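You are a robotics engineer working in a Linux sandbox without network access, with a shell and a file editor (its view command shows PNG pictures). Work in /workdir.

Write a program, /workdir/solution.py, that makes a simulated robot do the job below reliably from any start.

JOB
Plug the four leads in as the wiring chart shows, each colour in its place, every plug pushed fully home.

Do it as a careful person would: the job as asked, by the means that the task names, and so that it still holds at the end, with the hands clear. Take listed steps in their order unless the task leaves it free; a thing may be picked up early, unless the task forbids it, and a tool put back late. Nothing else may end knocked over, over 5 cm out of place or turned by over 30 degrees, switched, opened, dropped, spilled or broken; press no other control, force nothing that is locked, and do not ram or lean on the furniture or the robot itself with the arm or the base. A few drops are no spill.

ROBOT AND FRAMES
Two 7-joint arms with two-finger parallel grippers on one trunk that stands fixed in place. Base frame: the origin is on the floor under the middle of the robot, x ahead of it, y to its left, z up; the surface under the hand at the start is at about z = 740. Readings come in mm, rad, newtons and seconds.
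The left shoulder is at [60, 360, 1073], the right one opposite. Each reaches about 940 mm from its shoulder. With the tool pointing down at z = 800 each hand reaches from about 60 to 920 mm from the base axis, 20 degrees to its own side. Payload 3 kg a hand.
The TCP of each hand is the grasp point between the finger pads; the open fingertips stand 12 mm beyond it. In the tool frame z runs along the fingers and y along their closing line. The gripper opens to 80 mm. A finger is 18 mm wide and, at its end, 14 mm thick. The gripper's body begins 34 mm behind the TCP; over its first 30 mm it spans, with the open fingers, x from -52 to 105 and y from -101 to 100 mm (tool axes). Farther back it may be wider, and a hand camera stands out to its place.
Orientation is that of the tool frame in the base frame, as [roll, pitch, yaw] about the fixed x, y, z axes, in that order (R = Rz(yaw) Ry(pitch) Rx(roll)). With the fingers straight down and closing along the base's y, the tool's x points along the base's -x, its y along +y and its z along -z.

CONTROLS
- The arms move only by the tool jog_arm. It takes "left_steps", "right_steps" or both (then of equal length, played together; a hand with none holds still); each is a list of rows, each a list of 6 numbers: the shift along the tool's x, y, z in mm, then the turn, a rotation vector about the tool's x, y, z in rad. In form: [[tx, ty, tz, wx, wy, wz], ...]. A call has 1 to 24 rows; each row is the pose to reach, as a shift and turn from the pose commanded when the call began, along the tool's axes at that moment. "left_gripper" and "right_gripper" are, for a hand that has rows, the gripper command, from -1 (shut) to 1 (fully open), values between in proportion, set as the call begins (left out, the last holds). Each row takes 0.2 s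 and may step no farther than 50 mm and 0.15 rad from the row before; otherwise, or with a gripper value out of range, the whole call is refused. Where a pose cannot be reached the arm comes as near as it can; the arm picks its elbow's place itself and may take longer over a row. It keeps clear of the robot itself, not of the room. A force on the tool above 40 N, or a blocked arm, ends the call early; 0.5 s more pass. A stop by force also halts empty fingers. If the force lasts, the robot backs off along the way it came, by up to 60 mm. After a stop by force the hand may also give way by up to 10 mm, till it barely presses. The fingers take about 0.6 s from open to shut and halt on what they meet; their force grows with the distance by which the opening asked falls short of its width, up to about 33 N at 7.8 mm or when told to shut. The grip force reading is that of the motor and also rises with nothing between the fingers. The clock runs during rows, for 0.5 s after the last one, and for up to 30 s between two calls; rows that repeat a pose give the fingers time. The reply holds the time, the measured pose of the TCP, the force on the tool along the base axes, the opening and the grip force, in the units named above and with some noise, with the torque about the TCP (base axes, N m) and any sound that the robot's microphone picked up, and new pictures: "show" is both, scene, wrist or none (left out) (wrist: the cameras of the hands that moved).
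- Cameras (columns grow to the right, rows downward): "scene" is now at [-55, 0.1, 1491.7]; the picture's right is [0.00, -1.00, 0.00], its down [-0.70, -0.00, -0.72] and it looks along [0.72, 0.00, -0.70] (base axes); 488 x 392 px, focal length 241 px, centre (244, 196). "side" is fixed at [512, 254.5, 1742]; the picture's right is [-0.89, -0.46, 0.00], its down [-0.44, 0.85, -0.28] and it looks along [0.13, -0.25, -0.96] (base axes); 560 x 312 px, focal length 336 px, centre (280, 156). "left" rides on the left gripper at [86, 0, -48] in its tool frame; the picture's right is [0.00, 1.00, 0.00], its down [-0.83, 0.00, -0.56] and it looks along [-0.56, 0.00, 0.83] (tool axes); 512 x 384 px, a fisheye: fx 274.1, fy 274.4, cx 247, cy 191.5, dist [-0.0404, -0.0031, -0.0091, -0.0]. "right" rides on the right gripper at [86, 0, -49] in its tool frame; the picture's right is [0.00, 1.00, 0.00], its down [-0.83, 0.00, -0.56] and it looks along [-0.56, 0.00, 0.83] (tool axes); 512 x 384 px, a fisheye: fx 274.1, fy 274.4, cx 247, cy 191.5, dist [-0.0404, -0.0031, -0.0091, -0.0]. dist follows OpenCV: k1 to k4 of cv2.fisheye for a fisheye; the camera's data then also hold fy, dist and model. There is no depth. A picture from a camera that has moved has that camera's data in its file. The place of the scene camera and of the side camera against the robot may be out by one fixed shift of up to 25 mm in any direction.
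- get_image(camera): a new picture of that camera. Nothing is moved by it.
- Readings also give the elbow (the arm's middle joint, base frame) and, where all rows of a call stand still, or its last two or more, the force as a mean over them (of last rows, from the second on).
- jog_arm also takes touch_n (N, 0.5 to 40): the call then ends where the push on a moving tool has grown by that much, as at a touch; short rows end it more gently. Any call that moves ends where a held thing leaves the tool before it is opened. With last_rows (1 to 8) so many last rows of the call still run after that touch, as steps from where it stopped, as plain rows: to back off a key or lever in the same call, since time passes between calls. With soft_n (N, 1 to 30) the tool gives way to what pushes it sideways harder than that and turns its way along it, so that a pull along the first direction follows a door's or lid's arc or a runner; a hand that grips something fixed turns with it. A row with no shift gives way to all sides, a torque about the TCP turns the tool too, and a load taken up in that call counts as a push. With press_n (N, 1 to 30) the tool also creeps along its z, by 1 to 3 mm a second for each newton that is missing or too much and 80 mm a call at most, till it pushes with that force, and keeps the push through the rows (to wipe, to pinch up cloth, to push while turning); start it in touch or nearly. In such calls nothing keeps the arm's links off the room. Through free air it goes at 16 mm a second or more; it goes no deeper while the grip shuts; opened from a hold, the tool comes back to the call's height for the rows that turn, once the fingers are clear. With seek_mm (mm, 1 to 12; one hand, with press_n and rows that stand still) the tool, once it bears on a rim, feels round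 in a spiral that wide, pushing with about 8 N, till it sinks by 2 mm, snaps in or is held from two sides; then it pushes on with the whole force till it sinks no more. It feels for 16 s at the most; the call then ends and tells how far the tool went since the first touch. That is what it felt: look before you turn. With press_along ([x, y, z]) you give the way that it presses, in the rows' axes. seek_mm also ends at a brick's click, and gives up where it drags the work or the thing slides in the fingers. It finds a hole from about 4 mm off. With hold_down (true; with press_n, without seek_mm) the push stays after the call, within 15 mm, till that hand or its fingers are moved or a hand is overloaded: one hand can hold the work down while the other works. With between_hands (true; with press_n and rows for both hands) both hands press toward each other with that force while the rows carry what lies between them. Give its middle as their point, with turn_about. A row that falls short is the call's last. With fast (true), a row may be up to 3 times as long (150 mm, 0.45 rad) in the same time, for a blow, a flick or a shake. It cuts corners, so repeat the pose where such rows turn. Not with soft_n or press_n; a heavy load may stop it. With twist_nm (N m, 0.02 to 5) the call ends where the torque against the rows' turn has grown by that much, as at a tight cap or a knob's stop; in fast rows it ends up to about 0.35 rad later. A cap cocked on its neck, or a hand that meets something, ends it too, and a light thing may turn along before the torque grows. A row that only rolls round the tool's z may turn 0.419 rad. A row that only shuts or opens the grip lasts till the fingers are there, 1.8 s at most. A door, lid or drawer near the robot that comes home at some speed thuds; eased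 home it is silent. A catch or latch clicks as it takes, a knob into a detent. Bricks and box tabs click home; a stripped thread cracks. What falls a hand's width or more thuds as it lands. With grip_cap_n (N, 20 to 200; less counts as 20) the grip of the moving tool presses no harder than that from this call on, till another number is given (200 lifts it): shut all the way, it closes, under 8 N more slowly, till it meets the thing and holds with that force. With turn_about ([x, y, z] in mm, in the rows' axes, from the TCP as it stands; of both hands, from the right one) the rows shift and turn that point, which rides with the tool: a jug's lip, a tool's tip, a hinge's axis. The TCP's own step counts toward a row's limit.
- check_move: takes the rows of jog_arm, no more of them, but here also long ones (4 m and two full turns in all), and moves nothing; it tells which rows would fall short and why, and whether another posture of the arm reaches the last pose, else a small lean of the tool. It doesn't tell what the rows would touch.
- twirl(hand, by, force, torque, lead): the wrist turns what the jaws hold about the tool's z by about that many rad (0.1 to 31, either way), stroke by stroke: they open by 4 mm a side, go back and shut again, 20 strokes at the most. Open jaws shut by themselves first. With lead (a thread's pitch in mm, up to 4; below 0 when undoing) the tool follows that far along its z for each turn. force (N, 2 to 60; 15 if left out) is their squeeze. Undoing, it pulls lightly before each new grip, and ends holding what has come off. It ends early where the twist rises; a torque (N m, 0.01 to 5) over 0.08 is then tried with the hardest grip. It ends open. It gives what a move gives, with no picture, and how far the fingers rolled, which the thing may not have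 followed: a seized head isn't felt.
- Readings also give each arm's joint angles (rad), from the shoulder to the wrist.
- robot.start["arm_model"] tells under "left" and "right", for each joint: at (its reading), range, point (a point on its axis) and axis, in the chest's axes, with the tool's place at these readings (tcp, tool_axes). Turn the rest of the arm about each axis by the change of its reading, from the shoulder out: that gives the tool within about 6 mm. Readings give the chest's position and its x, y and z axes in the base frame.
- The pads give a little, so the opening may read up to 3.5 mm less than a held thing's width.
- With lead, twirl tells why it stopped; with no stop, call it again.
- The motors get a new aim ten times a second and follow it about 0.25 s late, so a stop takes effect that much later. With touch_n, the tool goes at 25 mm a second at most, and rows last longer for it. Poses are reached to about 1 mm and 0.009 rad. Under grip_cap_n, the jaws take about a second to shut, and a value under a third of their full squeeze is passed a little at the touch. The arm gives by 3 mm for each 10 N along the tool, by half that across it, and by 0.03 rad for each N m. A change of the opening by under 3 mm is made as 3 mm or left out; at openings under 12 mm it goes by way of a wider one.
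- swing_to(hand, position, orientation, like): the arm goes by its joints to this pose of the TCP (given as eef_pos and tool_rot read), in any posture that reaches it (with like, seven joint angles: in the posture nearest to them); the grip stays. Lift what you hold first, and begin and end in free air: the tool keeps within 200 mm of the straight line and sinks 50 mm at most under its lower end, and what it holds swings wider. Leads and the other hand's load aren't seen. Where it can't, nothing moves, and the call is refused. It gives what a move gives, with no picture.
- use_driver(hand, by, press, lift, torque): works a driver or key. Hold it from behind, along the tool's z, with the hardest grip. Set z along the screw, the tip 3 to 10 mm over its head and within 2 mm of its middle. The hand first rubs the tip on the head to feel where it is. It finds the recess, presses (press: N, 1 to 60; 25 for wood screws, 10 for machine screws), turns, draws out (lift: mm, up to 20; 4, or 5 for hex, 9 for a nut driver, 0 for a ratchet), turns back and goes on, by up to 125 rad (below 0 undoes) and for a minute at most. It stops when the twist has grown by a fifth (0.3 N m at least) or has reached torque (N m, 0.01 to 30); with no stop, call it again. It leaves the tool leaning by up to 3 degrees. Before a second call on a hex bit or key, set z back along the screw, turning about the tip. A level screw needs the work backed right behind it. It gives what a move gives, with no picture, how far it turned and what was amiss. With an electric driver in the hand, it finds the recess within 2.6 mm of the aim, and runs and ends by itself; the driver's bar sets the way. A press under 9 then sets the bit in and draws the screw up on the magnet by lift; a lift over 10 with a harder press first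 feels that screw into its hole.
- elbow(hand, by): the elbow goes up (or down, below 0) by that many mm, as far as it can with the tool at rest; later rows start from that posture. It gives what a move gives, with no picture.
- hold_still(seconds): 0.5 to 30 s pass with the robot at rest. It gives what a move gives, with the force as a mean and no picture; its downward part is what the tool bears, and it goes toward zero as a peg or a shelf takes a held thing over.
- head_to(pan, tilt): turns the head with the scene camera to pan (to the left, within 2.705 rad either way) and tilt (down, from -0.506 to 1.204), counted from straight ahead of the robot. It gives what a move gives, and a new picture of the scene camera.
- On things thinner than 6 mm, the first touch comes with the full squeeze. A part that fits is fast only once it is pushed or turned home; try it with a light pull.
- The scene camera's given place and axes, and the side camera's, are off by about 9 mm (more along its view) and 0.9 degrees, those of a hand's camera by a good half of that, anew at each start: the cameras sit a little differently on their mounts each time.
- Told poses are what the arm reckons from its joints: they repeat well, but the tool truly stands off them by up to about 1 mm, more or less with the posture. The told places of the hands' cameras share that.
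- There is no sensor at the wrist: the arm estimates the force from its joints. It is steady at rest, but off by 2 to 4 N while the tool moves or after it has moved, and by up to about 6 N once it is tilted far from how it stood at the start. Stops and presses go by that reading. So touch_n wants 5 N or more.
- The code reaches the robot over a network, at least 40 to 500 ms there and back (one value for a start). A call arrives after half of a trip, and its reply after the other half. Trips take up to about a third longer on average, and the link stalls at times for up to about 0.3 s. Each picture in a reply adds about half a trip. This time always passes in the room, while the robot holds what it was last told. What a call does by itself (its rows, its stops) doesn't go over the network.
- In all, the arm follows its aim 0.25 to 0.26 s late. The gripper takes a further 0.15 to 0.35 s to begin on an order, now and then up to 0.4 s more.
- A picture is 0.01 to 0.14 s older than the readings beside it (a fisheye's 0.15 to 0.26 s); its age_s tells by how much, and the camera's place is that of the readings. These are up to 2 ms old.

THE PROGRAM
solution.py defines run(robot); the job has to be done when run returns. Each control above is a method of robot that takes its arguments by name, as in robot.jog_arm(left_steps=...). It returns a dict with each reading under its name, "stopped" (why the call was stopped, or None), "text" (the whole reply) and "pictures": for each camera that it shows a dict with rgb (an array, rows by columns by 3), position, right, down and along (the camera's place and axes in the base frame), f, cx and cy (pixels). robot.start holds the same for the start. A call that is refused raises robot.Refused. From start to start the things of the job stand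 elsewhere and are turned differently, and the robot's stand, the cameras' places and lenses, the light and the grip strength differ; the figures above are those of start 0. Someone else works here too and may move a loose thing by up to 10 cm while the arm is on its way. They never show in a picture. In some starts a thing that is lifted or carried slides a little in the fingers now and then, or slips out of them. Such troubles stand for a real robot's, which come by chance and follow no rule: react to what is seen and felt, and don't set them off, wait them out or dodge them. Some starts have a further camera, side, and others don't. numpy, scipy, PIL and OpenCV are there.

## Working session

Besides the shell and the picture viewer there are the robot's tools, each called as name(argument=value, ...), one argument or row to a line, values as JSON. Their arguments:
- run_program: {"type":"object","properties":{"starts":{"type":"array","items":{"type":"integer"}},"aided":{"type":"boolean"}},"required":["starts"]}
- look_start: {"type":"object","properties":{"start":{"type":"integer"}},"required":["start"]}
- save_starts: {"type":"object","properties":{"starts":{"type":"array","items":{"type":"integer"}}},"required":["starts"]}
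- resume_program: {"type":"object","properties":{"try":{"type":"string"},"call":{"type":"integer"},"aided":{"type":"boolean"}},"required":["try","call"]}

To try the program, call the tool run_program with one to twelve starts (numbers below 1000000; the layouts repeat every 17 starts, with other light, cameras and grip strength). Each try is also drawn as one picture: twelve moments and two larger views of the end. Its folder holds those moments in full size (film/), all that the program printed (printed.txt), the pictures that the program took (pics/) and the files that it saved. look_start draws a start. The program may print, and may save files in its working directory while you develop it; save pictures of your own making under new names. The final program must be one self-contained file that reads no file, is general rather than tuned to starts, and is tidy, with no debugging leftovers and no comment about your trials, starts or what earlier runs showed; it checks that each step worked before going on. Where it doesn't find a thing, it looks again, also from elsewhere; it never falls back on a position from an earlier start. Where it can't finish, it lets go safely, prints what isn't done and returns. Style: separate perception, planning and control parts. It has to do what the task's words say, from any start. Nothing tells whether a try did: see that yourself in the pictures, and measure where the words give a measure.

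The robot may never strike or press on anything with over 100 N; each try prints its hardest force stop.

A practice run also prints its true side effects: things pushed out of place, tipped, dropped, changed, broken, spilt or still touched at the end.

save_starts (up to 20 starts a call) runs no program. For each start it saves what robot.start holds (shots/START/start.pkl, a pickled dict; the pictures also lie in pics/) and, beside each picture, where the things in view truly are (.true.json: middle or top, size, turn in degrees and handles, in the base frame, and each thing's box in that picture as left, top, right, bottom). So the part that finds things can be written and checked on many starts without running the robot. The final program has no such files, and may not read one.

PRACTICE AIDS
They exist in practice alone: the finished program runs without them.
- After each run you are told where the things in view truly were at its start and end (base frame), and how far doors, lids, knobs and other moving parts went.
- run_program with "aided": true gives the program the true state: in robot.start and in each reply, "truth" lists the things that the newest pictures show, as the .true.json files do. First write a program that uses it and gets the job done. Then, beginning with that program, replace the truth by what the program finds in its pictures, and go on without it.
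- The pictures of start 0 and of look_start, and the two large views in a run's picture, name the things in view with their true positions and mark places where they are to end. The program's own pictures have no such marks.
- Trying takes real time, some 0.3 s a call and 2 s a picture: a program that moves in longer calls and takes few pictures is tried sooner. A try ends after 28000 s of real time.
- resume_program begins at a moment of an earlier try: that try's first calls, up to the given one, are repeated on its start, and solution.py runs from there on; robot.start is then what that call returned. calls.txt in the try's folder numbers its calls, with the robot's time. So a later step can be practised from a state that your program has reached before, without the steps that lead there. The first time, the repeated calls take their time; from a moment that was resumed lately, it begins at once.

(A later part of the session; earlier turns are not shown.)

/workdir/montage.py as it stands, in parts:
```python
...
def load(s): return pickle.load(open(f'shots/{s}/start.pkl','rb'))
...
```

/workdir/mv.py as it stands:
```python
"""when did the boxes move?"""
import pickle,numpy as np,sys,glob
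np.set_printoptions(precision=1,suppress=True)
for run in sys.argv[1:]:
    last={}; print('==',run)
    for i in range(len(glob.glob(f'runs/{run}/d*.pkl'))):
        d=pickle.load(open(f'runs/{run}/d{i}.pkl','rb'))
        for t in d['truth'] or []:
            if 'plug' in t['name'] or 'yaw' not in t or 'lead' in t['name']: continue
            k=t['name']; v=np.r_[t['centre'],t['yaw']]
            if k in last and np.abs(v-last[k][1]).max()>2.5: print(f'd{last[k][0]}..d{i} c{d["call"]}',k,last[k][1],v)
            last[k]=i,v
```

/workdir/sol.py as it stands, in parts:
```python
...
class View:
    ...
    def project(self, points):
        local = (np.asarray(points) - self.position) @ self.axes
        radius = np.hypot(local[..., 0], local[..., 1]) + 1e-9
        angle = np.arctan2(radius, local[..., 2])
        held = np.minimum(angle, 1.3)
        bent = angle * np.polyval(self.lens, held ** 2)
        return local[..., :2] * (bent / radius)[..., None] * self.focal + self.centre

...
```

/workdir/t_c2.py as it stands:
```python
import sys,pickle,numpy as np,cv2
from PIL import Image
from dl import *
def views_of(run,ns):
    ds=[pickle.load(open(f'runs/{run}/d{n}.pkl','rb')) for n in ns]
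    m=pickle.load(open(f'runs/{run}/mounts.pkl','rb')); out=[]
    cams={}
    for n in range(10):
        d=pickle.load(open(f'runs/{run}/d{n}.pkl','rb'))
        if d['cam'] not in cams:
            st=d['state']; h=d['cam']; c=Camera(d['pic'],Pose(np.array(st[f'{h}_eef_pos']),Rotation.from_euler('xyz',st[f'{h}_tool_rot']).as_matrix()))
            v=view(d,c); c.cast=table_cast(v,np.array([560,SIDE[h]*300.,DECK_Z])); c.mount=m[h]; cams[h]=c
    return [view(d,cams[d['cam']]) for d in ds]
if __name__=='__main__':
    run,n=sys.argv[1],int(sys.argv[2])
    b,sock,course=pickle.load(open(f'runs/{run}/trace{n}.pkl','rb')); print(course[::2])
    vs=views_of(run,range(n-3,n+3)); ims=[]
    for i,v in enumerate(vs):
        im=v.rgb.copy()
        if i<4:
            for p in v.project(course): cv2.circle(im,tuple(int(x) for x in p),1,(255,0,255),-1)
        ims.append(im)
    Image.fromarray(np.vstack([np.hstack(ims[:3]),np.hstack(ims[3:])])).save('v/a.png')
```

run_program(
  starts=[16,1,3,6,8,10,12,14,4,11,0,5],
  aided=true,
)

```text
start 16: the program ran to its end; ended at 902 s after 471 calls; force stops 0; side effects: none; picture: runs/035_start16/film.png
truly, at the start (base frame, mm): yellow lead middle [543.0, 189.0, 745.0]; yellow plug middle [651.0, 210.0, 747.0], turned -111.0 degrees; yellow plug middle [614.0, 101.0, 747.0], turned -110.0 degrees; red lead middle [560.0, -155.0, 743.0]; red plug middle [672.0, -138.0, 747.0], turned -113.0 degrees; red plug middle [624.0, -248.0, 747.0], turned -113.0 degrees; blue lead middle [629.0, 551.0, 743.0]; blue plug middle [741.0, 564.0, 747.0], turned -115.0 degrees; blue plug middle [690.0, 456.0, 747.0], turned -115.0 degrees; green lead middle [500.0, 112.0, 743.0]; green plug middle [605.0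, 155.0, 747.0], turned -99.0 degrees; green plug middle [585.0, 38.0, 747.0], turned -99.0 degrees; second strobe middle [823.0, -62.0, 799.0], turned -87.0 degrees; strobe controller middle [800.0, 318.0, 762.0], turned -90.0 degrees; third strobe middle [852.0, -257.0, 799.0], turned -105.0 degrees; foot switch middle [830.0, 466.0, 768.0], turned -87.0 degrees
truly, at the end (base frame, mm): yellow lead middle [812.0, 392.0, 862.0]; yellow plug middle [758.0, 358.0, 792.0], turned 145.0 degrees; yellow plug middle [788.0, 466.0, 792.0], turned 50.0 degrees; red lead middle [759.0, 209.0, 888.0]; red plug middle [753.0, 159.0, 792.0], turned 126.0 degrees; red plug middle [758.0, 278.0, 792.0], turned 59.0 degrees; blue lead middle [806.0, 31.0, 874.0]; blue plug middle [778.0, -25.0, 792.0], turned 130.0 degrees; blue plug middle [769.0, 80.0, 792.0], turned 67.0 degrees; green lead middle [791.0, -128.0, 829.0]; green plug middle [782.0, -105.0, 792.0], turned 128.0 degrees; green plug middle [821.0, -207.0, 792.0], turned 51.0 degrees
No plug can be taken where it lies.
Setback: the fingers do not hold the YELLOW cord
All leads are plugged in as the chart shows.
DONE 8 t 900.9 calls 470 pics 92

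start 1: the program ran to its end; ended at 1476 s after 841 calls; force stops 0; side effects: none; picture: runs/035_start1/film.png
truly, at the start (base frame, mm): yellow lead middle [458.0, 153.0, 743.0]; yellow plug middle [561.0, 199.0, 747.0], turned -98.0 degrees; yellow plug middle [545.0, 80.0, 747.0], turned -98.0 degrees; red lead middle [406.0, -360.0, 743.0]; red plug middle [474.0, -270.0, 747.0], turned -69.0 degrees; red plug middle [517.0, -382.0, 747.0], turned -69.0 degrees; blue lead middle [513.0, 348.0, 743.0]; blue plug middle [620.0, 385.0, 747.0], turned -103.0 degrees; blue plug middle [592.0, 268.0, 747.0], turned -103.0 degrees; green lead middle [496.0, -118.0, 743.0]; green plug middle [604.0, -85.0, 747.0], turned -105.0 degrees; green plug middle [572.0, -201.0, 747.0], turned -105.0 degrees; second strobe middle [760.0, -168.0, 799.0], turned -90.0 degrees; strobe controller middle [751.0, 213.0, 762.0], turned -91.0 degrees; foot switch middle [760.0, 366.0, 768.0], turned -68.0 degrees; first strobe middle [750.0, 27.0, 799.0], turned -79.0 degrees
truly, at the end (base frame, mm): yellow lead middle [699.0, 234.0, 842.0]; yellow plug middle [695.0, 241.0, 792.0], turned 111.0 degrees; yellow plug middle [718.0, 323.0, 792.0], turned 4.0 degrees; red lead middle [678.0, 141.0, 846.0]; red plug middle [696.0, 161.0, 792.0], turned 121.0 degrees; red plug middle [700.0, 59.0, 792.0], turned -111.0 degrees; blue lead middle [719.0, -82.0, 888.0]; blue plug middle [717.0, -129.0, 792.0], turned 160.0 degrees; blue plug middle [716.0, -20.0, 792.0], turned 65.0 degrees; green lead middle [701.0, -234.0, 834.0]; green plug middle [718.0, -209.0, 792.0], turned 119.0 degrees; green plug middle [702.0, -324.0, 792.0], turned 67.0 degrees
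No plug can be taken where it lies.
Setback: the fingers do not hold the RED cord
No plug can be taken where it lies.
Setback: the fingers do not hold the RED cord
No plug can be taken where it lies.
Setback: the fingers do not hold the RED cord
No plug can be taken where it lies.
Setback: the fingers missed the RED plug
No plug can be taken where it lies.
Setback: stopped (left hand): the held thing left the tool; the commanded pose is now the measured one
All leads are plugged in as the chart shows.
DONE 8 t 1475.2 calls 840 pics 180

start 3: the program ran to its end; ended at 1044 s after 666 calls; force stops 0; side effects: none; picture: runs/035_start3/film.png
truly, at the start (base frame, mm): yellow lead middle [512.0, 23.0, 743.0]; yellow plug middle [558.0, 126.0, 747.0], turned -56.0 degrees; yellow plug middle [625.0, 26.0, 747.0], turned -56.0 degrees; red lead middle [490.0, -270.0, 744.0]; red plug middle [596.0, -232.0, 747.0], turned -104.0 degrees; red plug middle [570.0, -349.0, 747.0], turned -102.0 degrees; blue lead middle [501.0, 229.0, 743.0]; blue plug middle [543.0, 334.0, 747.0], turned -54.0 degrees; blue plug middle [614.0, 237.0, 747.0], turned -54.0 degrees; green lead middle [482.0, -161.0, 745.0]; green plug middle [517.0, -54.0, 747.0], turned -51.0 degrees; green plug middle [594.0, -147.0, 747.0], turned -50.0 degrees; second strobe middle [752.0, -165.0, 799.0], turned -90.0 degrees; third strobe middle [780.0, -343.0, 799.0], turned -90.0 degrees; first strobe middle [767.0, 19.0, 799.0], turned -105.0 degrees; strobe controller middle [778.0, 209.0, 762.0], turned -95.0 degrees
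truly, at the end (base frame, mm): yellow lead middle [798.0, 286.0, 852.0]; yellow plug middle [754.0, 246.0, 792.0], turned 107.0 degrees; yellow plug middle [764.0, 364.0, 792.0], turned 58.0 degrees; red lead middle [736.0, 139.0, 816.0]; red plug middle [735.0, 237.0, 791.0], turned -22.0 degrees; red plug middle [744.0, 166.0, 792.0], turned 91.0 degrees; blue lead middle [706.0, -38.0, 827.0]; blue plug middle [716.0, -8.0, 792.0], turned 113.0 degrees; blue plug middle [710.0, -125.0, 792.0], turned 55.0 degrees; green lead middle [715.0, -227.0, 828.0]; green plug middle [710.0, -205.0, 792.0], turned 135.0 degrees; green plug middle [738.0, -304.0, 792.0], turned 41.0 degrees; strobe controller middle [791.0, 200.0, 762.0], turned -98.0 degrees; first strobe middle [767.0, 19.0, 799.0], turned -106.0 degrees; foot switch middle [805.0, 373.0, 768.0], turned -79.0 degrees; wiring chart middle [943.0, 10.0, 882.0], turned -90.0 degrees
Setback: the hand has no room at STROBE 2 LINK
No plug can be taken where it lies.
Setback: the RED plug is not where it was
Setback: the RED plug is not where it was
Setback: the RED plug is not where it was
Setback: the RED plug is not where it was
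Setback: the RED plug lies otherwise than was thought
Setback: the RED plug is not where it was
Setback: the RED plug is not where it was
Setback: the RED plug is not where it was
Setback: the RED plug is not where it was
Setback: the RED plug is not where it was
STOP the RED plug is not where it was
DONE 7 t 1043.3 calls 665 pics 165

start 6: the program ran to its end; ended at 1233 s after 700 calls; force stops 0; side effects: strobe yellow lead is still touched; picture: runs/035_start6/film.png
truly, at the start (base frame, mm): yellow lead middle [529.0, 96.0, 743.0]; yellow plug middle [641.0, 85.0, 747.0], turned -127.0 degrees; yellow plug middle [568.0, -10.0, 747.0], turned -127.0 degrees; red lead middle [539.0, -321.0, 743.0]; red plug middle [649.0, -295.0, 747.0], turned -109.0 degrees; red plug middle [609.0, -409.0, 747.0], turned -109.0 degrees; blue lead middle [541.0, 221.0, 743.0]; blue plug middle [600.0, 317.0, 747.0], turned -64.0 degrees; blue plug middle [653.0, 210.0, 747.0], turned -64.0 degrees; green lead middle [542.0, -180.0, 743.0]; green plug middle [620.0, -97.0, 747.0], turned -75.0 degrees; green plug middle [651.0, -213.0, 747.0], turned -75.0 degrees; second strobe middle [802.0, -215.0, 799.0], turned -90.0 degrees; strobe controller middle [802.0, 158.0, 762.0], turned -100.0 degrees; third strobe middle [810.0, -412.0, 799.0], turned -89.0 degrees; foot switch middle [827.0, 313.0, 768.0], turned -81.0 degrees
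truly, at the end (base frame, mm): yellow lead middle [640.0, 179.0, 878.0]; yellow plug middle [690.0, 212.0, 838.0], turned 164.0 degrees; yellow plug middle [608.0, 152.0, 792.0], turned 107.0 degrees; red lead middle [640.0, 132.0, 829.0]; red plug middle [680.0, 133.0, 836.0], turned 128.0 degrees; red plug middle [650.0, 96.0, 766.0], turned 38.0 degrees; blue lead middle [770.0, -159.0, 881.0]; blue plug middle [762.0, -238.0, 792.0], turned 149.0 degrees; blue plug middle [768.0, -68.0, 792.0], turned 53.0 degrees; green lead middle [716.0, -265.0, 786.0]; green plug middle [774.0, -317.0, 792.0], turned 131.0 degrees; green plug middle [715.0, -212.0, 747.0], turned -16.0 degrees; strobe controller middle [709.0, 171.0, 791.0], turned -97.0 degrees; foot switch middle [620.0, 193.0, 768.0], turned -17.0 degrees; first strobe middle [814.0, -32.0, 799.0], turned -95.0 degrees; wiring chart middle [985.0, -33.0, 882.0], turned -92.0 degrees
No plug can be taken where it lies.
Setback: the RED plug is not where it was
Setback: the RED plug is not where it was
Setback: the RED plug is not where it was
Setback: the RED plug lies otherwise than was thought
Setback: the RED plug is not where it was
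Setback: the GREEN plug is not where it was
Setback: the GREEN plug is not where it was
Setback: the GREEN plug is not where it was
Setback: the GREEN plug is not where it was
Setback: the GREEN plug has slipped from the fingers
No plug can be taken where it lies.
Setback: the left hand fell short of its goal
STOP the RED plug is not where it was
DONE 6 t 1231.4 calls 699 pics 163

start 8: the program ran to its end; ended at 1146 s after 645 calls; force stops 9, the hardest at 64 N; side effects: strobe is still touched; strobe red lead is still touched; picture: runs/035_start8/film.png
truly, at the start (base frame, mm): yellow lead middle [490.0, 117.0, 743.0]; yellow plug middle [603.0, 124.0, 747.0], turned -118.0 degrees; yellow plug middle [546.0, 19.0, 747.0], turned -118.0 degrees; red lead middle [435.0, -366.0, 743.0]; red plug middle [520.0, -292.0, 747.0], turned -81.0 degrees; red plug middle [538.0, -411.0, 747.0], turned -81.0 degrees; blue lead middle [512.0, 252.0, 743.0]; blue plug middle [593.0, 331.0, 747.0], turned -78.0 degrees; blue plug middle [618.0, 214.0, 747.0], turned -78.0 degrees; green lead middle [482.0, -82.0, 743.0]; green plug middle [593.0, -60.0, 747.0], turned -111.0 degrees; green plug middle [550.0, -173.0, 747.0], turned -111.0 degrees; second strobe middle [735.0, -154.0, 799.0], turned -86.0 degrees; foot switch middle [761.0, 363.0, 768.0], turned -92.0 degrees; strobe controller middle [768.0, 219.0, 762.0], turned -95.0 degrees; third strobe middle [789.0, -342.0, 799.0], turned -95.0 degrees
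truly, at the end (base frame, mm): yellow lead middle [650.0, 391.0, 830.0]; yellow plug middle [566.0, 436.0, 762.0], turned 111.0 degrees; yellow plug middle [724.0, 415.0, 792.0], turned 27.0 degrees; red lead middle [556.0, 271.0, 856.0]; red plug middle [518.0, 268.0, 793.0], turned 98.0 degrees; red plug middle [561.0, 343.0, 793.0], turned 26.0 degrees; blue lead middle [411.0, 201.0, 802.0]; blue plug middle [449.0, 272.0, 747.0], turned 107.0 degrees; blue plug middle [471.0, 204.0, 792.0], turned 23.0 degrees; green lead middle [613.0, -194.0, 825.0]; green plug middle [489.0, -218.0, 748.0], turned -61.0 degrees; green plug middle [695.0, -197.0, 792.0], turned 67.0 degrees; first strobe middle [529.0, 211.0, 799.0], turned -126.0 degrees; strobe controller middle [619.0, 345.0, 762.0], turned -132.0 degrees; foot switch middle [760.0, 392.0, 768.0], turned -122.0 degrees; second strobe middle [735.0, -154.0, 799.0], turned -86.0 degrees
Setback: STROBE 2 is not where it was
Setback: STROBE 2 is not where it was
Setback: STROBE 2 is not where it was
No plug can be taken where it lies.
Setback: stopped in row 1 (left hand): the force on the tool passed its limit at 46 N (the readings are from after the stop); the commanded pose is now the measured one
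Setback: the BLUE plug is not where it was
Setback: stopped (left hand): the force on the tool passed its limit at 40 N (the readings are from after the stop); the commanded pose is now the measured one
Setback: stopped (left hand): the force on the tool passed its limit at 42 N (the readings are from after the stop); the commanded pose is now the measured one
Setback: stopped (left hand): the force on the tool passed its limit at 64 N (the readings are from after the stop); the commanded pose is now the measured one
Setback: stopped (left hand): the force on the tool passed its limit at 49 N (the readings are from after the stop); the commanded pose is now the measured one
Setback: stopped (left hand): the force on the tool passed its limit at 52 N (the readings are from after the stop); the commanded pose is now the measured one
Setback: stopped (left hand): the force on the tool passed its limit at 55 N (the readings are from after the stop); the commanded pose is now the measured one
STOP stopped (left hand): the force on the tool passed its limit at 58 N (the readings are from after the stop); the commanded pose is now the measured one
DONE 5 t 1145.3 calls 644 pics 131

start 10: the program ran to its end; ended at 958 s after 479 calls; force stops 0; side effects: none; picture: runs/035_start10/film.png
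truly, at the start (base frame, mm): yellow lead middle [552.0, 20.0, 743.0]; yellow plug middle [638.0, 93.0, 747.0], turned -81.0 degrees; yellow plug middle [656.0, -26.0, 747.0], turned -81.0 degrees; red lead middle [521.0, -300.0, 743.0]; red plug middle [634.0, -304.0, 747.0], turned -124.0 degrees; red plug middle [567.0, -403.0, 747.0], turned -124.0 degrees; blue lead middle [507.0, 267.0, 743.0]; blue plug middle [618.0, 291.0, 747.0], turned -110.0 degrees; blue plug middle [577.0, 178.0, 747.0], turned -110.0 degrees; green lead middle [485.0, -118.0, 743.0]; green plug middle [589.0, -71.0, 747.0], turned -98.0 degrees; green plug middle [572.0, -190.0, 747.0], turned -98.0 degrees; second strobe middle [822.0, -204.0, 799.0], turned -83.0 degrees; third strobe middle [826.0, -409.0, 799.0], turned -93.0 degrees
truly, at the end (base frame, mm): yellow lead middle [772.0, 254.0, 887.0]; yellow plug middle [780.0, 212.0, 792.0], turned 153.0 degrees; yellow plug middle [779.0, 315.0, 792.0], turned 55.0 degrees; red lead middle [775.0, 108.0, 827.0]; red plug middle [777.0, 132.0, 792.0], turned 121.0 degrees; red plug middle [776.0, 24.0, 792.0], turned 37.0 degrees; blue lead middle [778.0, -121.0, 888.0]; blue plug middle [775.0, -170.0, 792.0], turned 144.0 degrees; blue plug middle [768.0, -56.0, 792.0], turned 68.0 degrees; green lead middle [777.0, -277.0, 834.0]; green plug middle [784.0, -249.0, 792.0], turned 123.0 degrees; green plug middle [786.0, -367.0, 792.0], turned 54.0 degrees
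No plug can be taken where it lies.
All leads are plugged in as the chart shows.
DONE 8 t 956.9 calls 478 pics 92

start 12: the program ran to its end; ended at 930 s after 505 calls; force stops 0; side effects: none; picture: runs/035_start12/film.png
truly, at the start (base frame, mm): yellow lead middle [508.0, 25.0, 743.0]; yellow plug middle [582.0, 111.0, 747.0], turned -73.0 degrees; yellow plug middle [618.0, -4.0, 747.0], turned -73.0 degrees; red lead middle [446.0, -316.0, 743.0]; red plug middle [517.0, -229.0, 747.0], turned -71.0 degrees; red plug middle [556.0, -342.0, 747.0], turned -71.0 degrees; blue lead middle [475.0, 285.0, 743.0]; blue plug middle [585.0, 310.0, 747.0], turned -109.0 degrees; blue plug middle [545.0, 196.0, 747.0], turned -109.0 degrees; green lead middle [483.0, -129.0, 743.0]; green plug middle [575.0, -63.0, 747.0], turned -86.0 degrees; green plug middle [583.0, -183.0, 747.0], turned -86.0 degrees; second strobe middle [749.0, -168.0, 799.0], turned -102.0 degrees; third strobe middle [757.0, -359.0, 799.0], turned -99.0 degrees; foot switch middle [785.0, 375.0, 768.0], turned -82.0 degrees; strobe controller middle [783.0, 218.0, 762.0], turned -90.0 degrees
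truly, at the end (base frame, mm): yellow lead middle [742.0, 304.0, 888.0]; yellow plug middle [740.0, 257.0, 792.0], turned 138.0 degrees; yellow plug middle [742.0, 369.0, 792.0], turned 60.0 degrees; red lead middle [742.0, 111.0, 888.0]; red plug middle [732.0, 60.0, 792.0], turned 130.0 degrees; red plug middle [741.0, 178.0, 792.0], turned 43.0 degrees; blue lead middle [716.0, -38.0, 828.0]; blue plug middle [733.0, -20.0, 792.0], turned 126.0 degrees; blue plug middle [716.0, -120.0, 792.0], turned 68.0 degrees; green lead middle [699.0, -226.0, 833.0]; green plug middle [699.0, -198.0, 792.0], turned 131.0 degrees; green plug middle [721.0, -312.0, 792.0], turned 60.0 degrees
No plug can be taken where it lies.
All leads are plugged in as the chart shows.
DONE 8 t 929.9 calls 504 pics 99

start 14: the program ran to its end; ended at 1048 s after 610 calls; force stops 0; side effects: none; picture: runs/035_start14/film.png
truly, at the start (base frame, mm): yellow lead middle [568.0, 178.0, 743.0]; yellow plug middle [677.0, 207.0, 747.0], turned -107.0 degrees; yellow plug middle [642.0, 92.0, 747.0], turned -107.0 degrees; red lead middle [519.0, -242.0, 743.0]; red plug middle [631.0, -254.0, 747.0], turned -128.0 degrees; red plug middle [557.0, -348.0, 747.0], turned -128.0 degrees; blue lead middle [580.0, 373.0, 743.0]; blue plug middle [670.0, 442.0, 747.0], turned -85.0 degrees; blue plug middle [681.0, 322.0, 747.0], turned -85.0 degrees; green lead middle [549.0, -117.0, 743.0]; green plug middle [640.0, -50.0, 747.0], turned -86.0 degrees; green plug middle [648.0, -170.0, 747.0], turned -86.0 degrees; second strobe middle [813.0, -114.0, 799.0], turned -91.0 degrees; third strobe middle [829.0, -298.0, 799.0], turned -83.0 degrees
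truly, at the end (base frame, mm): yellow lead middle [761.0, 342.0, 876.0]; yellow plug middle [787.0, 304.0, 792.0], turned 125.0 degrees; yellow plug middle [765.0, 420.0, 792.0], turned 63.0 degrees; red lead middle [761.0, 203.0, 803.0]; red plug middle [742.0, 307.0, 747.0], turned -172.0 degrees; red plug middle [793.0, 224.0, 792.0], turned 57.0 degrees; blue lead middle [770.0, -25.0, 888.0]; blue plug middle [771.0, -73.0, 792.0], turned 154.0 degrees; blue plug middle [763.0, 37.0, 792.0], turned 69.0 degrees; green lead middle [771.0, -178.0, 830.0]; green plug middle [770.0, -152.0, 792.0], turned 121.0 degrees; green plug middle [782.0, -264.0, 792.0], turned 49.0 degrees
Setback: the BLUE plug is not where it was
No plug can be taken where it lies.
No plug can be taken where it lies.
No plug can be taken where it lies.
No plug can be taken where it lies.
No plug can be taken where it lies.
No plug can be taken where it lies.
Not done: no RED plug is in STROBE 1 IN
DONE 7 t 1047.2 calls 609 pics 131

start 4: the program ran to its end; ended at 1138 s after 674 calls; force stops 0; side effects: none; picture: runs/035_start4/film.png
truly, at the start (base frame, mm): yellow lead middle [451.0, 165.0, 743.0]; yellow plug middle [563.0, 157.0, 747.0], turned -126.0 degrees; yellow plug middle [493.0, 60.0, 747.0], turned -126.0 degrees; red lead middle [440.0, -388.0, 743.0]; red plug middle [505.0, -296.0, 747.0], turned -68.0 degrees; red plug middle [551.0, -407.0, 747.0], turned -68.0 degrees; blue lead middle [476.0, 362.0, 743.0]; blue plug middle [589.0, 358.0, 747.0], turned -124.0 degrees; blue plug middle [522.0, 258.0, 747.0], turned -124.0 degrees; green lead middle [411.0, -131.0, 743.0]; green plug middle [504.0, -65.0, 747.0], turned -87.0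 degrees; green plug middle [511.0, -185.0, 747.0], turned -87.0 degrees; second strobe middle [745.0, -171.0, 799.0], turned -86.0 degrees; first strobe middle [745.0, 16.0, 799.0], turned -96.0 degrees; third strobe middle [778.0, -348.0, 799.0], turned -89.0 degrees; foot switch middle [732.0, 358.0, 768.0], turned -92.0 degrees
truly, at the end (base frame, mm): yellow lead middle [713.0, 317.0, 889.0]; yellow plug middle [720.0, 260.0, 792.0], turned 112.0 degrees; yellow plug middle [690.0, 360.0, 792.0], turned 39.0 degrees; red lead middle [712.0, 145.0, 832.0]; red plug middle [725.0, 180.0, 792.0], turned 111.0 degrees; red plug middle [707.0, 60.0, 792.0], turned -1.0 degrees; blue lead middle [691.0, -47.0, 833.0]; blue plug middle [698.0, -19.0, 792.0], turned 128.0 degrees; blue plug middle [700.0, -134.0, 792.0], turned 52.0 degrees; green lead middle [710.0, -232.0, 831.0]; green plug middle [706.0, -214.0, 792.0], turned 136.0 degrees; green plug middle [735.0, -308.0, 792.0], turned 48.0 degrees
No plug can be taken where it lies.
Setback: the RED plug lies otherwise than was thought
No plug can be taken where it lies.
All leads are plugged in as the chart shows.
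DONE 8 t 1137.7 calls 673 pics 133

start 11: the program ran to its end; ended at 1473 s after 816 calls; force stops 1, the hardest at 40 N; side effects: none; picture: runs/035_start11/film.png
truly, at the start (base frame, mm): yellow lead middle [558.0, 213.0, 743.0]; yellow plug middle [665.0, 250.0, 747.0], turned -103.0 degrees; yellow plug middle [638.0, 133.0, 747.0], turned -103.0 degrees; red lead middle [612.0, -306.0, 743.0]; red plug middle [671.0, -210.0, 747.0], turned -64.0 degrees; red plug middle [724.0, -318.0, 747.0], turned -64.0 degrees; blue lead middle [644.0, 478.0, 743.0]; blue plug middle [731.0, 550.0, 747.0], turned -83.0 degrees; blue plug middle [746.0, 431.0, 747.0], turned -83.0 degrees; green lead middle [603.0, -26.0, 743.0]; green plug middle [714.0, -3.0, 747.0], turned -110.0 degrees; green plug middle [672.0, -116.0, 747.0], turned -110.0 degrees
truly, at the end (base frame, mm): yellow lead middle [831.0, 398.0, 887.0]; yellow plug middle [808.0, 349.0, 792.0], turned 125.0 degrees; yellow plug middle [842.0, 464.0, 792.0], turned 59.0 degrees; red lead middle [842.0, 198.0, 829.0]; red plug middle [792.0, 167.0, 792.0], turned 103.0 degrees; red plug middle [770.0, 246.0, 791.0], turned 52.0 degrees; blue lead middle [757.0, 57.0, 809.0]; blue plug middle [745.0, 152.0, 747.0], turned 176.0 degrees; blue plug middle [788.0, 87.0, 792.0], turned 62.0 degrees; green lead middle [807.0, -119.0, 822.0]; green plug middle [801.0, -88.0, 792.0], turned 120.0 degrees; green plug middle [828.0, -202.0, 792.0], turned 58.0 degrees
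No plug can be taken where it lies.
No plug can be taken where it lies.
No plug can be taken where it lies.
No plug can be taken where it lies.
No plug can be taken where it lies.
No plug can be taken where it lies.
Not done: no RED plug is in CONTROL OUT; no BLUE plug is in STROBE 2 IN
DONE 6 t 1472.5 calls 815 pics 210

start 0: the program ran to its end; ended at 1244 s after 732 calls; force stops 0; side effects: none; picture: runs/035_start0/film.png
truly, at the start (base frame, mm): yellow lead middle [558.0, 45.0, 743.0]; yellow plug middle [658.0, 97.0, 747.0], turned -94.0 degrees; yellow plug middle [649.0, -23.0, 747.0], turned -94.0 degrees; red lead middle [585.0, -362.0, 743.0]; red plug middle [672.0, -290.0, 747.0], turned -82.0 degrees; red plug middle [688.0, -409.0, 747.0], turned -82.0 degrees; blue lead middle [593.0, 311.0, 743.0]; blue plug middle [706.0, 320.0, 747.0], turned -117.0 degrees; blue plug middle [651.0, 214.0, 747.0], turned -117.0 degrees; green lead middle [552.0, -101.0, 743.0]; green plug middle [662.0, -76.0, 747.0], turned -109.0 degrees; green plug middle [623.0, -189.0, 747.0], turned -109.0 degrees; second strobe middle [859.0, -212.0, 799.0], turned -86.0 degrees; first strobe middle [841.0, -26.0, 799.0], turned -101.0 degrees; strobe controller middle [864.0, 167.0, 762.0], turned -98.0 degrees; third strobe middle [861.0, -399.0, 799.0], turned -98.0 degrees
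truly, at the end (base frame, mm): yellow lead middle [893.0, 271.0, 815.0]; yellow plug middle [814.0, 199.0, 791.0], turned 143.0 degrees; yellow plug middle [870.0, 325.0, 792.0], turned 60.0 degrees; red lead middle [812.0, 87.0, 887.0]; red plug middle [807.0, 22.0, 792.0], turned 107.0 degrees; red plug middle [816.0, 134.0, 792.0], turned 56.0 degrees; blue lead middle [805.0, -125.0, 887.0]; blue plug middle [814.0, -175.0, 792.0], turned 146.0 degrees; blue plug middle [792.0, -57.0, 792.0], turned 66.0 degrees; green lead middle [812.0, -270.0, 840.0]; green plug middle [820.0, -255.0, 792.0], turned 130.0 degrees; green plug middle [825.0, -354.0, 792.0], turned 60.0 degrees
No plug can be taken where it lies.
No plug can be taken where it lies.
No plug can be taken where it lies.
No plug can be taken where it lies.
No plug can be taken where it lies.
No plug can be taken where it lies.
Not done: no YELLOW plug is in CONTROL PEDAL
DONE 7 t 1243.4 calls 731 pics 185

start 5: the program ran to its end; ended at 867 s after 566 calls; force stops 9, the hardest at 50 N; side effects: none; picture: runs/035_start5/film.png
truly, at the start (base frame, mm): yellow lead middle [445.0, 171.0, 743.0]; yellow plug middle [531.0, 245.0, 747.0], turned -81.0 degrees; yellow plug middle [549.0, 126.0, 747.0], turned -81.0 degrees; red lead middle [526.0, -301.0, 743.0]; red plug middle [623.0, -243.0, 747.0], turned -91.0 degrees; red plug middle [620.0, -363.0, 747.0], turned -91.0 degrees; blue lead middle [479.0, 380.0, 743.0]; blue plug middle [575.0, 439.0, 747.0], turned -91.0 degrees; blue plug middle [574.0, 319.0, 747.0], turned -91.0 degrees; green lead middle [508.0, -14.0, 743.0]; green plug middle [621.0, -28.0, 747.0], turned -129.0 degrees; green plug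 middle [545.0, -121.0, 747.0], turned -129.0 degrees; second strobe middle [778.0, -96.0, 799.0], turned -91.0 degrees; third strobe middle [752.0, -283.0, 799.0], turned -91.0 degrees; first strobe middle [751.0, 72.0, 799.0], turned -89.0 degrees; strobe controller middle [744.0, 272.0, 762.0], turned -85.0 degrees
truly, at the end (base frame, mm): yellow lead middle [682.0, 318.0, 841.0]; yellow plug middle [589.0, 227.0, 792.0], turned 143.0 degrees; yellow plug middle [737.0, 421.0, 792.0], turned 59.0 degrees; red lead middle [603.0, 209.0, 815.0]; red plug middle [649.0, 173.0, 792.0], turned 174.0 degrees; red plug middle [520.0, 176.0, 748.0], turned 91.0 degrees; blue lead middle [723.0, -21.0, 889.0]; blue plug middle [737.0, -55.0, 792.0], turned 149.0 degrees; blue plug middle [708.0, 32.0, 792.0], turned 61.0 degrees; green lead middle [706.0, -98.0, 794.0]; green plug middle [735.0, -135.0, 792.0], turned 110.0 degrees; green plug middle [667.0, -197.0, 747.0], turned -177.0 degrees; strobe controller middle [647.0, 231.0, 762.0], turned -42.0 degrees; first strobe middle [751.0, 72.0, 799.0], turned -89.0 degrees; second strobe middle [778.0, -96.0, 799.0], turned -91.0 degrees; foot switch middle [779.0, 427.0, 768.0], turned -83.0 degrees
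No plug can be taken where it lies.
Setback: stopped in row 3 (left hand): the force on the tool passed its limit at 43 N (the readings are from after the stop); the commanded pose is now the measured one
Setback: stopped in row 1 (left hand): the force on the tool passed its limit at 45 N (the readings are from after the stop); the commanded pose is now the measured one
Setback: stopped in row 1 (right hand): the force on the tool passed its limit at 50 N (the readings are from after the stop); the commanded pose is now the measured one
Setback: stopped in row 1 (left hand): the force on the tool passed its limit at 43 N (the readings are from after the stop); the commanded pose is now the measured one
Setback: stopped in row 3 (left hand): the force on the tool passed its limit at 40 N (the readings are from after the stop); the commanded pose is now the measured one
Setback: stopped in row 3 (left hand): the force on the tool passed its limit at 40 N (the readings are from after the stop); the commanded pose is now the measured one
Setback: stopped in row 1 (right hand): the force on the tool passed its limit at 46 N (the readings are from after the stop); the commanded pose is now the measured one
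Setback: stopped in row 1 (right hand): the force on the tool passed its limit at 45 N (the readings are from after the stop); the commanded pose is now the measured one
Setback: the fingers missed the RED plug
Setback: the fingers missed the RED plug
Setback: stopped in row 1 (left hand): the force on the tool passed its limit at 40 N (the readings are from after the stop); the commanded pose is now the measured one
STOP the fingers missed the RED plug
DONE 6 t 867.0 calls 565 pics 109
```

```bash
cd /workdir && cp runs/032_start79530/solution.py solution.py && python3 -c "import solution" && for s in 3 6 8 5; do echo "== $s"; python3 mv.py 035_start$s | sed -n 2,4p; grep -E "BAD|TRACE|DRAG|width|after|Setback|No plug" runs/035_start$s/diag.txt | sed 's/array//g' | cut -c1-200 | head -12; done
```

```text
== 3
d35..d36 c166 strobe controller [778. 209. 762. -95.] [779. 213. 762. -99.]
d103..d104 c523 strobe controller [779. 213. 762. -99.] [772. 209. 762. -94.]
d105..d106 c527 strobe controller [772. 209. 762. -94.] [791. 200. 762. -98.]
[c144 d33] BAD RED off 25 rel [ 2. 78.] dir 87
[c391 d71] Setback: the hand has no room at STROBE 2 LINK
No plug can be taken where it lies.
[c483 d89] TRACE RED 1 end [738.  69. 830.] truth [([727.0, 257.0, 792.0], -7.0, 87), ([731.0, 180.0, 792.0], 90.0, 0)] anchor [738.  69. 803.]
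[c508 d98] Setback: the RED plug is not where it was
[c529 d107] Setback: the RED plug is not where it was
[c540 d112] Setback: the RED plug is not where it was
[c559 d119] Setback: the RED plug is not where it was
[c572 d124] Setback: the RED plug lies otherwise than was thought
[c584 d129] Setback: the RED plug is not where it was
[c602 d137] Setback: the RED plug is not where it was
[c613 d142] Setback: the RED plug is not where it was
== 6
d40..d41 c206 foot switch [827. 313. 768. -81.] [836. 300. 768. -70.]
d76..d77 c419 foot switch [836. 300. 768. -70.] [649. 175. 768. -20.]
d151..d152 c659 second strobe [ 802. -215.  799.  -90.] [ 810. -272.  799.  -82.]
[c175 d38] BAD RED off 14 rel [ 21. 138.] dir 75
[c268 d50] BAD GREEN off -9 rel [-39. -52.] dir -97
No plug can be taken where it lies.
[c406 d76] TRACE RED 36 end [734. 259. 748.] truth [([724.0, 299.0, 747.0], 19.0, 90)] anchor [753. 126. 803.]
   DRAG left cost 0.6 grip [769. 254. 808.] z [-0.16 -0.57 -0.81] over [602. 165. 828.]
   width 4.6 force [-2.8  0.2  3.9]
   after [c422 d78] [(([-63., -21., -43.]), 175.0, 62)]
[c430 d81] TRACE GREEN 36 end [ 693. -294.  748.] truth [([712.0, -332.0, 747.0], -151.0, 90)] anchor [ 760. -255.  803.]
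   DRAG right cost 0.2 grip [ 683. -207.  762.] z [ 0.28  0.28 -0.92] over [ 610. -255.  832.]
   width 3.3 force [-1.5 -0.6 -0.8]
   after [c446 d83] [(([-47.,  17., -55.]), -50.0, 82)]
[c466 d89] Setback: the RED plug is not where it was
== 8
d108..d109 c538 strobe controller [768. 219. 762. -95.] [ 618.  345.  762. -131.]
d108..d109 c538 foot switch [761. 363. 768. -92.] [ 760.  392.  768. -122.]
d106..d109 c538 first strobe [783.  27. 799. -92.] [ 535.  218.  799. -131.]
[c75 d19] BAD GREEN off 14 rel [-24. 126.] dir 95
[c213 d49] Setback: STROBE 2 is not where it was
[c260 d59] Setback: STROBE 2 is not where it was
[c303 d69] Setback: STROBE 2 is not where it was
[c359 d81] BAD YELLOW off 25 rel [ -5. -57.] dir -84
No plug can be taken where it lies.
[c523 d108] TRACE YELLOW 36 end [702. 327. 788.] truth [([672.0, 310.0, 760.0], 131.0, 62)] anchor [719. 364. 803.]
   DRAG left cost 1.1 grip [721. 261. 841.] z [-0.15  0.54 -0.83] over [599. 364. 851.]
   width 3.7 force [-1.6  1.2  0.3]
   after [c541 d110] [(([-159.,   71.,  -41.]), 106.0, 57), (([  5.,  50., -11.]), 27.0, 1)]
[c549 d113] TRACE BLUE 1 end [740. -12. 830.] truth [([417.0, 286.0, 747.0], 139.0, 90), ([477.0, 216.0, 792.0], 18.0, 1)] anchor [740. -12. 803.]
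[c560 d117] TRACE GREEN 36 end [ 666. -134.  791.] truth [([683.0, -99.0, 792.0], -29.0, 91)] anchor [ 696. -196.  803.]
== 5
d76..d77 c379 strobe controller [744. 272. 762. -85.] [648. 231. 764. -42.]
[c76 d19] BAD GREEN off -9 rel [-63. -66.] dir -64
[c325 d64] BAD RED off -9 rel [-45.  78.] dir 66
No plug can be taken where it lies.
[c367 d76] TRACE RED 36 end [660. 265. 776.] truth [([637.0, 292.0, 760.0], 36.0, 61)] anchor [704. 230. 803.]
   DRAG left cost 0.2 grip [711. 319. 843.] z [ 0.51 -0.27 -0.82] over [584. 230. 851.]
   width 6.1 force [-2.   0.3 -7.3]
   after [c382 d78] [(([-55., -58., -11.]), 174.0, 0), (([-194.,  -39.,  -56.]), 72.0, 90)]
[c392 d81] TRACE GREEN 36 end [ 664. -157.  751.] truth [([667.0, -197.0, 747.0], -177.0, 90)] anchor [ 734. -134.  803.]
[c407 d84] Setback: stopped in row 3 (left hand): the force on the tool passed its limit at 43 N (the readings are from after the stop); the commanded pose is now the measured one
[c417 d86] Setback: stopped in row 1 (left hand): the force on the tool passed its limit at 45 N (the readings are from after the stop); the commanded pose is now the measured one
[c432 d88] Setback: stopped in row 1 (right hand): the force on the tool passed its limit at 50 N (the readings are from after the stop); the commanded pose is now the measured one
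[c450 d90] Setback: stopped in row 1 (left hand): the force on the tool passed its limit at 43 N (the readings are from after the stop); the commanded pose is now the measured one
```

```bash
cd /workdir && for s in 14 11 0 1 16 4; do echo "== $s"; grep -E "BAD|TRACE|DRAG|width|after|Setback" runs/035_start$s/diag.txt | sed 's/array//g' | cut -c1-200 | head -13; done
```

```text
== 14
[c124 d30] Setback: the BLUE plug is not where it was
[c237 d52] BAD YELLOW off 25 rel [-12. -55.] dir -101
[c300 d63] BAD RED off -9 rel [-45.  74.] dir 95
[c328 d69] TRACE RED 36 end [743. 266. 749.] truth [([740.0, 305.0, 748.0], 7.0, 88)] anchor [794. 224. 803.]
   DRAG left cost 0.3 grip [766. 163. 803.] z [ 0.65  0.09 -0.75] over [681. 224. 856.]
   width 3.1 force [ 0.8 -0.7  1.4]
   after [c345 d71] [(([-66.,  53., -56.]), 6.0, 90)]
[c354 d74] TRACE YELLOW 36 end [730. 374. 750.] truth [([702.0, 343.0, 747.0], 135.0, 90)] anchor [765. 419. 803.]
   DRAG left cost 1.2 grip [800. 343. 800.] z [ 0.01  0.71 -0.71] over [637. 419. 847.]
   width 3.5 force [-1.5 -1.7  1.5]
   after [c370 d76] [(([-100.,   24.,  -56.]), 65.0, 90)]
[c437 d89] TRACE RED 36 end [739. 240. 749.] truth [([743.0, 281.0, 747.0], -6.0, 90)] anchor [794. 225. 803.]
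   DRAG left cost 0.3 grip [756. 148. 807.] z [ 0.66  0.04 -0.75] over [673. 225. 851.]
== 11
[c175 d36] BAD BLUE off -9 rel [-35. 140.] dir 88
[c251 d50] BAD RED off 25 rel [-3. 62.] dir 92
[c395 d85] TRACE RED 36 end [798. 215. 797.] truth [([770.0, 246.0, 791.0], 52.0, 90)] anchor [791. 164. 803.]
[c402 d88] TRACE BLUE 36 end [745. 139. 754.] truth [([751.0, 181.0, 748.0], -2.0, 88)] anchor [789.  84. 803.]
   DRAG left cost 0.2 grip [762.  31. 799.] z [ 0.62 -0.19 -0.76] over [676.  84. 856.]
   width 2.9 force [ 2.   0.8 -0.3]
   after [c418 d90] [(([-60.,  33., -56.]), 19.0, 90)]
[c463 d107] TRACE RED 36 end [800. 216. 795.] truth [([770.0, 246.0, 791.0], 52.0, 90)] anchor [791. 164. 803.]
[c470 d110] TRACE BLUE 36 end [740.  77. 755.] truth [([729.0, 117.0, 747.0], 19.0, 90)] anchor [789.  84. 803.]
   DRAG right cost 0.3 grip [766.  -0. 803.] z [ 0.69  0.15 -0.71] over [661.  84. 847.]
   width 3.4 force [0.5 0.9 0. ]
   after [c490 d112] [(([-51.,  25., -56.]), 77.0, 88)]
[c542 d130] TRACE RED 36 end [799. 215. 795.] truth [([770.0, 246.0, 791.0], 52.0, 90)] anchor [791. 164. 803.]
== 0
[c74 d19] BAD YELLOW off 25 rel [ -47. -109.] dir -77
[c178 d43] BAD RED off -9 rel [-31. 106.] dir 78
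[c395 d82] TRACE YELLOW 36 end [831. 246. 807.] truth [([814.0, 199.0, 791.0], 143.0, 90)] anchor [873. 324. 803.]
[c402 d85] TRACE RED 36 end [762.  99. 757.] truth [([727.0, 118.0, 748.0], 61.0, 86)] anchor [810.  21. 803.]
   DRAG left cost 0.3 grip [859.  87. 813.] z [ 0.54 -0.45 -0.71] over [701.  49. 856.]
   width 3.2 force [-1.4 -0.2 -0.8]
   after [c419 d87] [(([-135.,   78.,  -55.]), 83.0, 81)]
[c501 d110] TRACE YELLOW 36 end [835. 234. 796.] truth [([814.0, 199.0, 791.0], 143.0, 90)] anchor [873. 324. 803.]
[c547 d127] TRACE YELLOW 36 end [834. 232. 797.] truth [([814.0, 199.0, 791.0], 143.0, 90)] anchor [873. 324. 803.]
[c600 d144] TRACE YELLOW 36 end [835. 233. 796.] truth [([814.0, 199.0, 791.0], 143.0, 90)] anchor [873. 324. 803.]
[c640 d158] TRACE YELLOW 36 end [836. 233. 796.] truth [([814.0, 199.0, 791.0], 143.0, 90)] anchor [873. 324. 803.]
[c680 d172] TRACE YELLOW 36 end [834. 233. 797.] truth [([814.0, 199.0, 791.0], 143.0, 90)] anchor [873. 324. 803.]
== 1
[c315 d55] BAD RED off 25 rel [ 23. 130.] dir 97
[c475 d89] TRACE RED 36 end [745. 308. 782.] truth [([722.0, 320.0, 786.0], -60.0, 61)] anchor [709. 173. 803.]
   DRAG left cost 0.3 grip [747. 292. 816.] z [ 0.65 -0.27 -0.71] over [559. 173. 832.]
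   width 0.0 force [-4.2  0.9 -1.2]
   after [c486 d91] [(([ 15., 145., -17.]), -59.0, 60)]
[c486 d91] Setback: the fingers do not hold the RED cord
[c545 d109] TRACE RED 36 end [745. 303. 783.] truth [([724.0, 318.0, 786.0], -59.0, 60)] anchor [709. 173. 803.]
   DRAG left cost 0.4 grip [746. 290. 817.] z [ 0.56 -0.41 -0.72] over [559. 173. 832.]
   width 0.0 force [-2.5 -0.4 -1.9]
   after [c555 d111] [(([ 16., 143., -17.]), -61.0, 61)]
[c555 d111] Setback: the fingers do not hold the RED cord
[c614 d129] TRACE RED 36 end [737. 300. 797.] truth [([725.0, 316.0, 786.0], -61.0, 61)] anchor [709. 173. 803.]
   DRAG left cost 0.3 grip [721. 302. 801.] z [ 0.14 -0.33 -0.93] over [533. 173. 813.]
== 16
[c73 d19] BAD YELLOW off 25 rel [ -5. -68.] dir -96
[c381 d74] TRACE YELLOW 36 end [762. 423. 786.] truth [([732.0, 417.0, 759.0], -114.0, 62)] anchor [788. 465. 803.]
   DRAG left cost 0.5 grip [838. 414. 815.] z [ 0.31 -0.53 -0.79] over [638. 465. 832.]
   width 0.0 force [2.2 2.4 2.6]
   after [c391 d76] [(([-64., -35., -55.]), -124.0, 87)]
[c391 d76] Setback: the fingers do not hold the YELLOW cord
== 4
[c296 d52] BAD RED off 25 rel [-20. -91.] dir -76
[c400 d75] BAD BLUE off -9 rel [-24. 138.] dir 80
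[c440 d83] TRACE RED 36 end [679. 175. 754.] truth [([685.0, 136.0, 748.0], 177.0, 85)] anchor [726. 179. 803.]
   DRAG left cost 0.8 grip [699. 261. 805.] z [ 0.63  0.17 -0.76] over [609. 149. 851.]
   width 3.4 force [-0.7  0.2 -0.9]
   after [c455 d85] [(([-41.,   7., -55.]), 89.0, 81)]
[c463 d88] TRACE BLUE 36 end [633.  52. 757.] truth [([605.0, 21.0, 748.0], 132.0, 85)] anchor [699. -20. 803.]
   DRAG left cost 0.2 grip [705.  63. 841.] z [ 0.13 -0.43 -0.9 ] over [611. -20. 867.]
   width 3.4 force [-1.3  0.6 -1.1]
   after [c478 d90] [(([-104.,  -77.,  -56.]), 155.0, 89)]
[c531 d102] Setback: the RED plug lies otherwise than was thought
[c580 d112] TRACE RED 36 end [685. 182. 747.] truth [([690.0, 142.0, 747.0], -168.0, 90)] anchor [726. 179. 803.]
   DRAG left cost 0.9 grip [687. 260. 804.] z [ 0.68  0.19 -0.71] over [598. 179. 847.]
```

```bash
cd /workdir && cat > t_c5.py <<'E'
import sys
from t_c2 import *
rows=[]
for a in sys.argv[1:]:
    run,n=a.split(':'); n=int(n)
    b,sock,course=pickle.load(open(f'runs/{run}/trace{n}.pkl','rb'))
    vs=views_of(run,[n-2,n-1,n+1]); ims=[]
    for i,v in enumerate(vs):
        im=v.rgb.copy()
        if i<2:
            for p in v.project(course): cv2.circle(im,tuple(int(x) for x in p),1,(255,0,255),-1)
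        ims.append(im)
    rows.append(np.hstack(ims))
Image.fromarray(np.vstack(rows)).save('v/a.png')
E
python3 t_c5.py 035_start6:76 035_start8:108 035_start5:76; sed -n '/^def note_devices/,/^def /p' parts/p2b_sockets.py
```

```text
def note_devices(bench, view, middle, trust):
    """Brings the boxes around this point up to date with the picture. Gives the sockets that
    it shows. A box that has stayed is only drawn toward its sighting, by the share trust."""
    sightings = {}
    for mark in find_marks(view, middle, 380.0, BOX_YAWS):
        alike = [(name, mark.label) for name, device in bench.devices.items()
                 if mark.label in KINDS[device.kind].labels]
        socket = min(alike, key=lambda socket: flat_distance(bench.place(socket), mark.place))
        blur = 15.0 if socket in bench.plugged else 0.0     # a plug hides the socket's ring
        steep = unit(view.position - mark.place)[2] > 0.3
        if steep and blur <= flat_distance(bench.place(socket), mark.place) < 125.0:
            sightings.setdefault(socket, mark)
    for name, device in bench.devices.items():
        marks = [sightings[name, label] for label in KINDS[device.kind].labels if (name, label) in sightings]
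        shifts = [mark.place - device.socket(mark.label) for mark in marks]
        if marks and min(np.linalg.norm(shifts, axis=1)) > 8.0:
            move_device(device, marks)
        elif marks:
            device.origin = device.origin + trust * min(shifts, key=np.linalg.norm)
    return sightings
```

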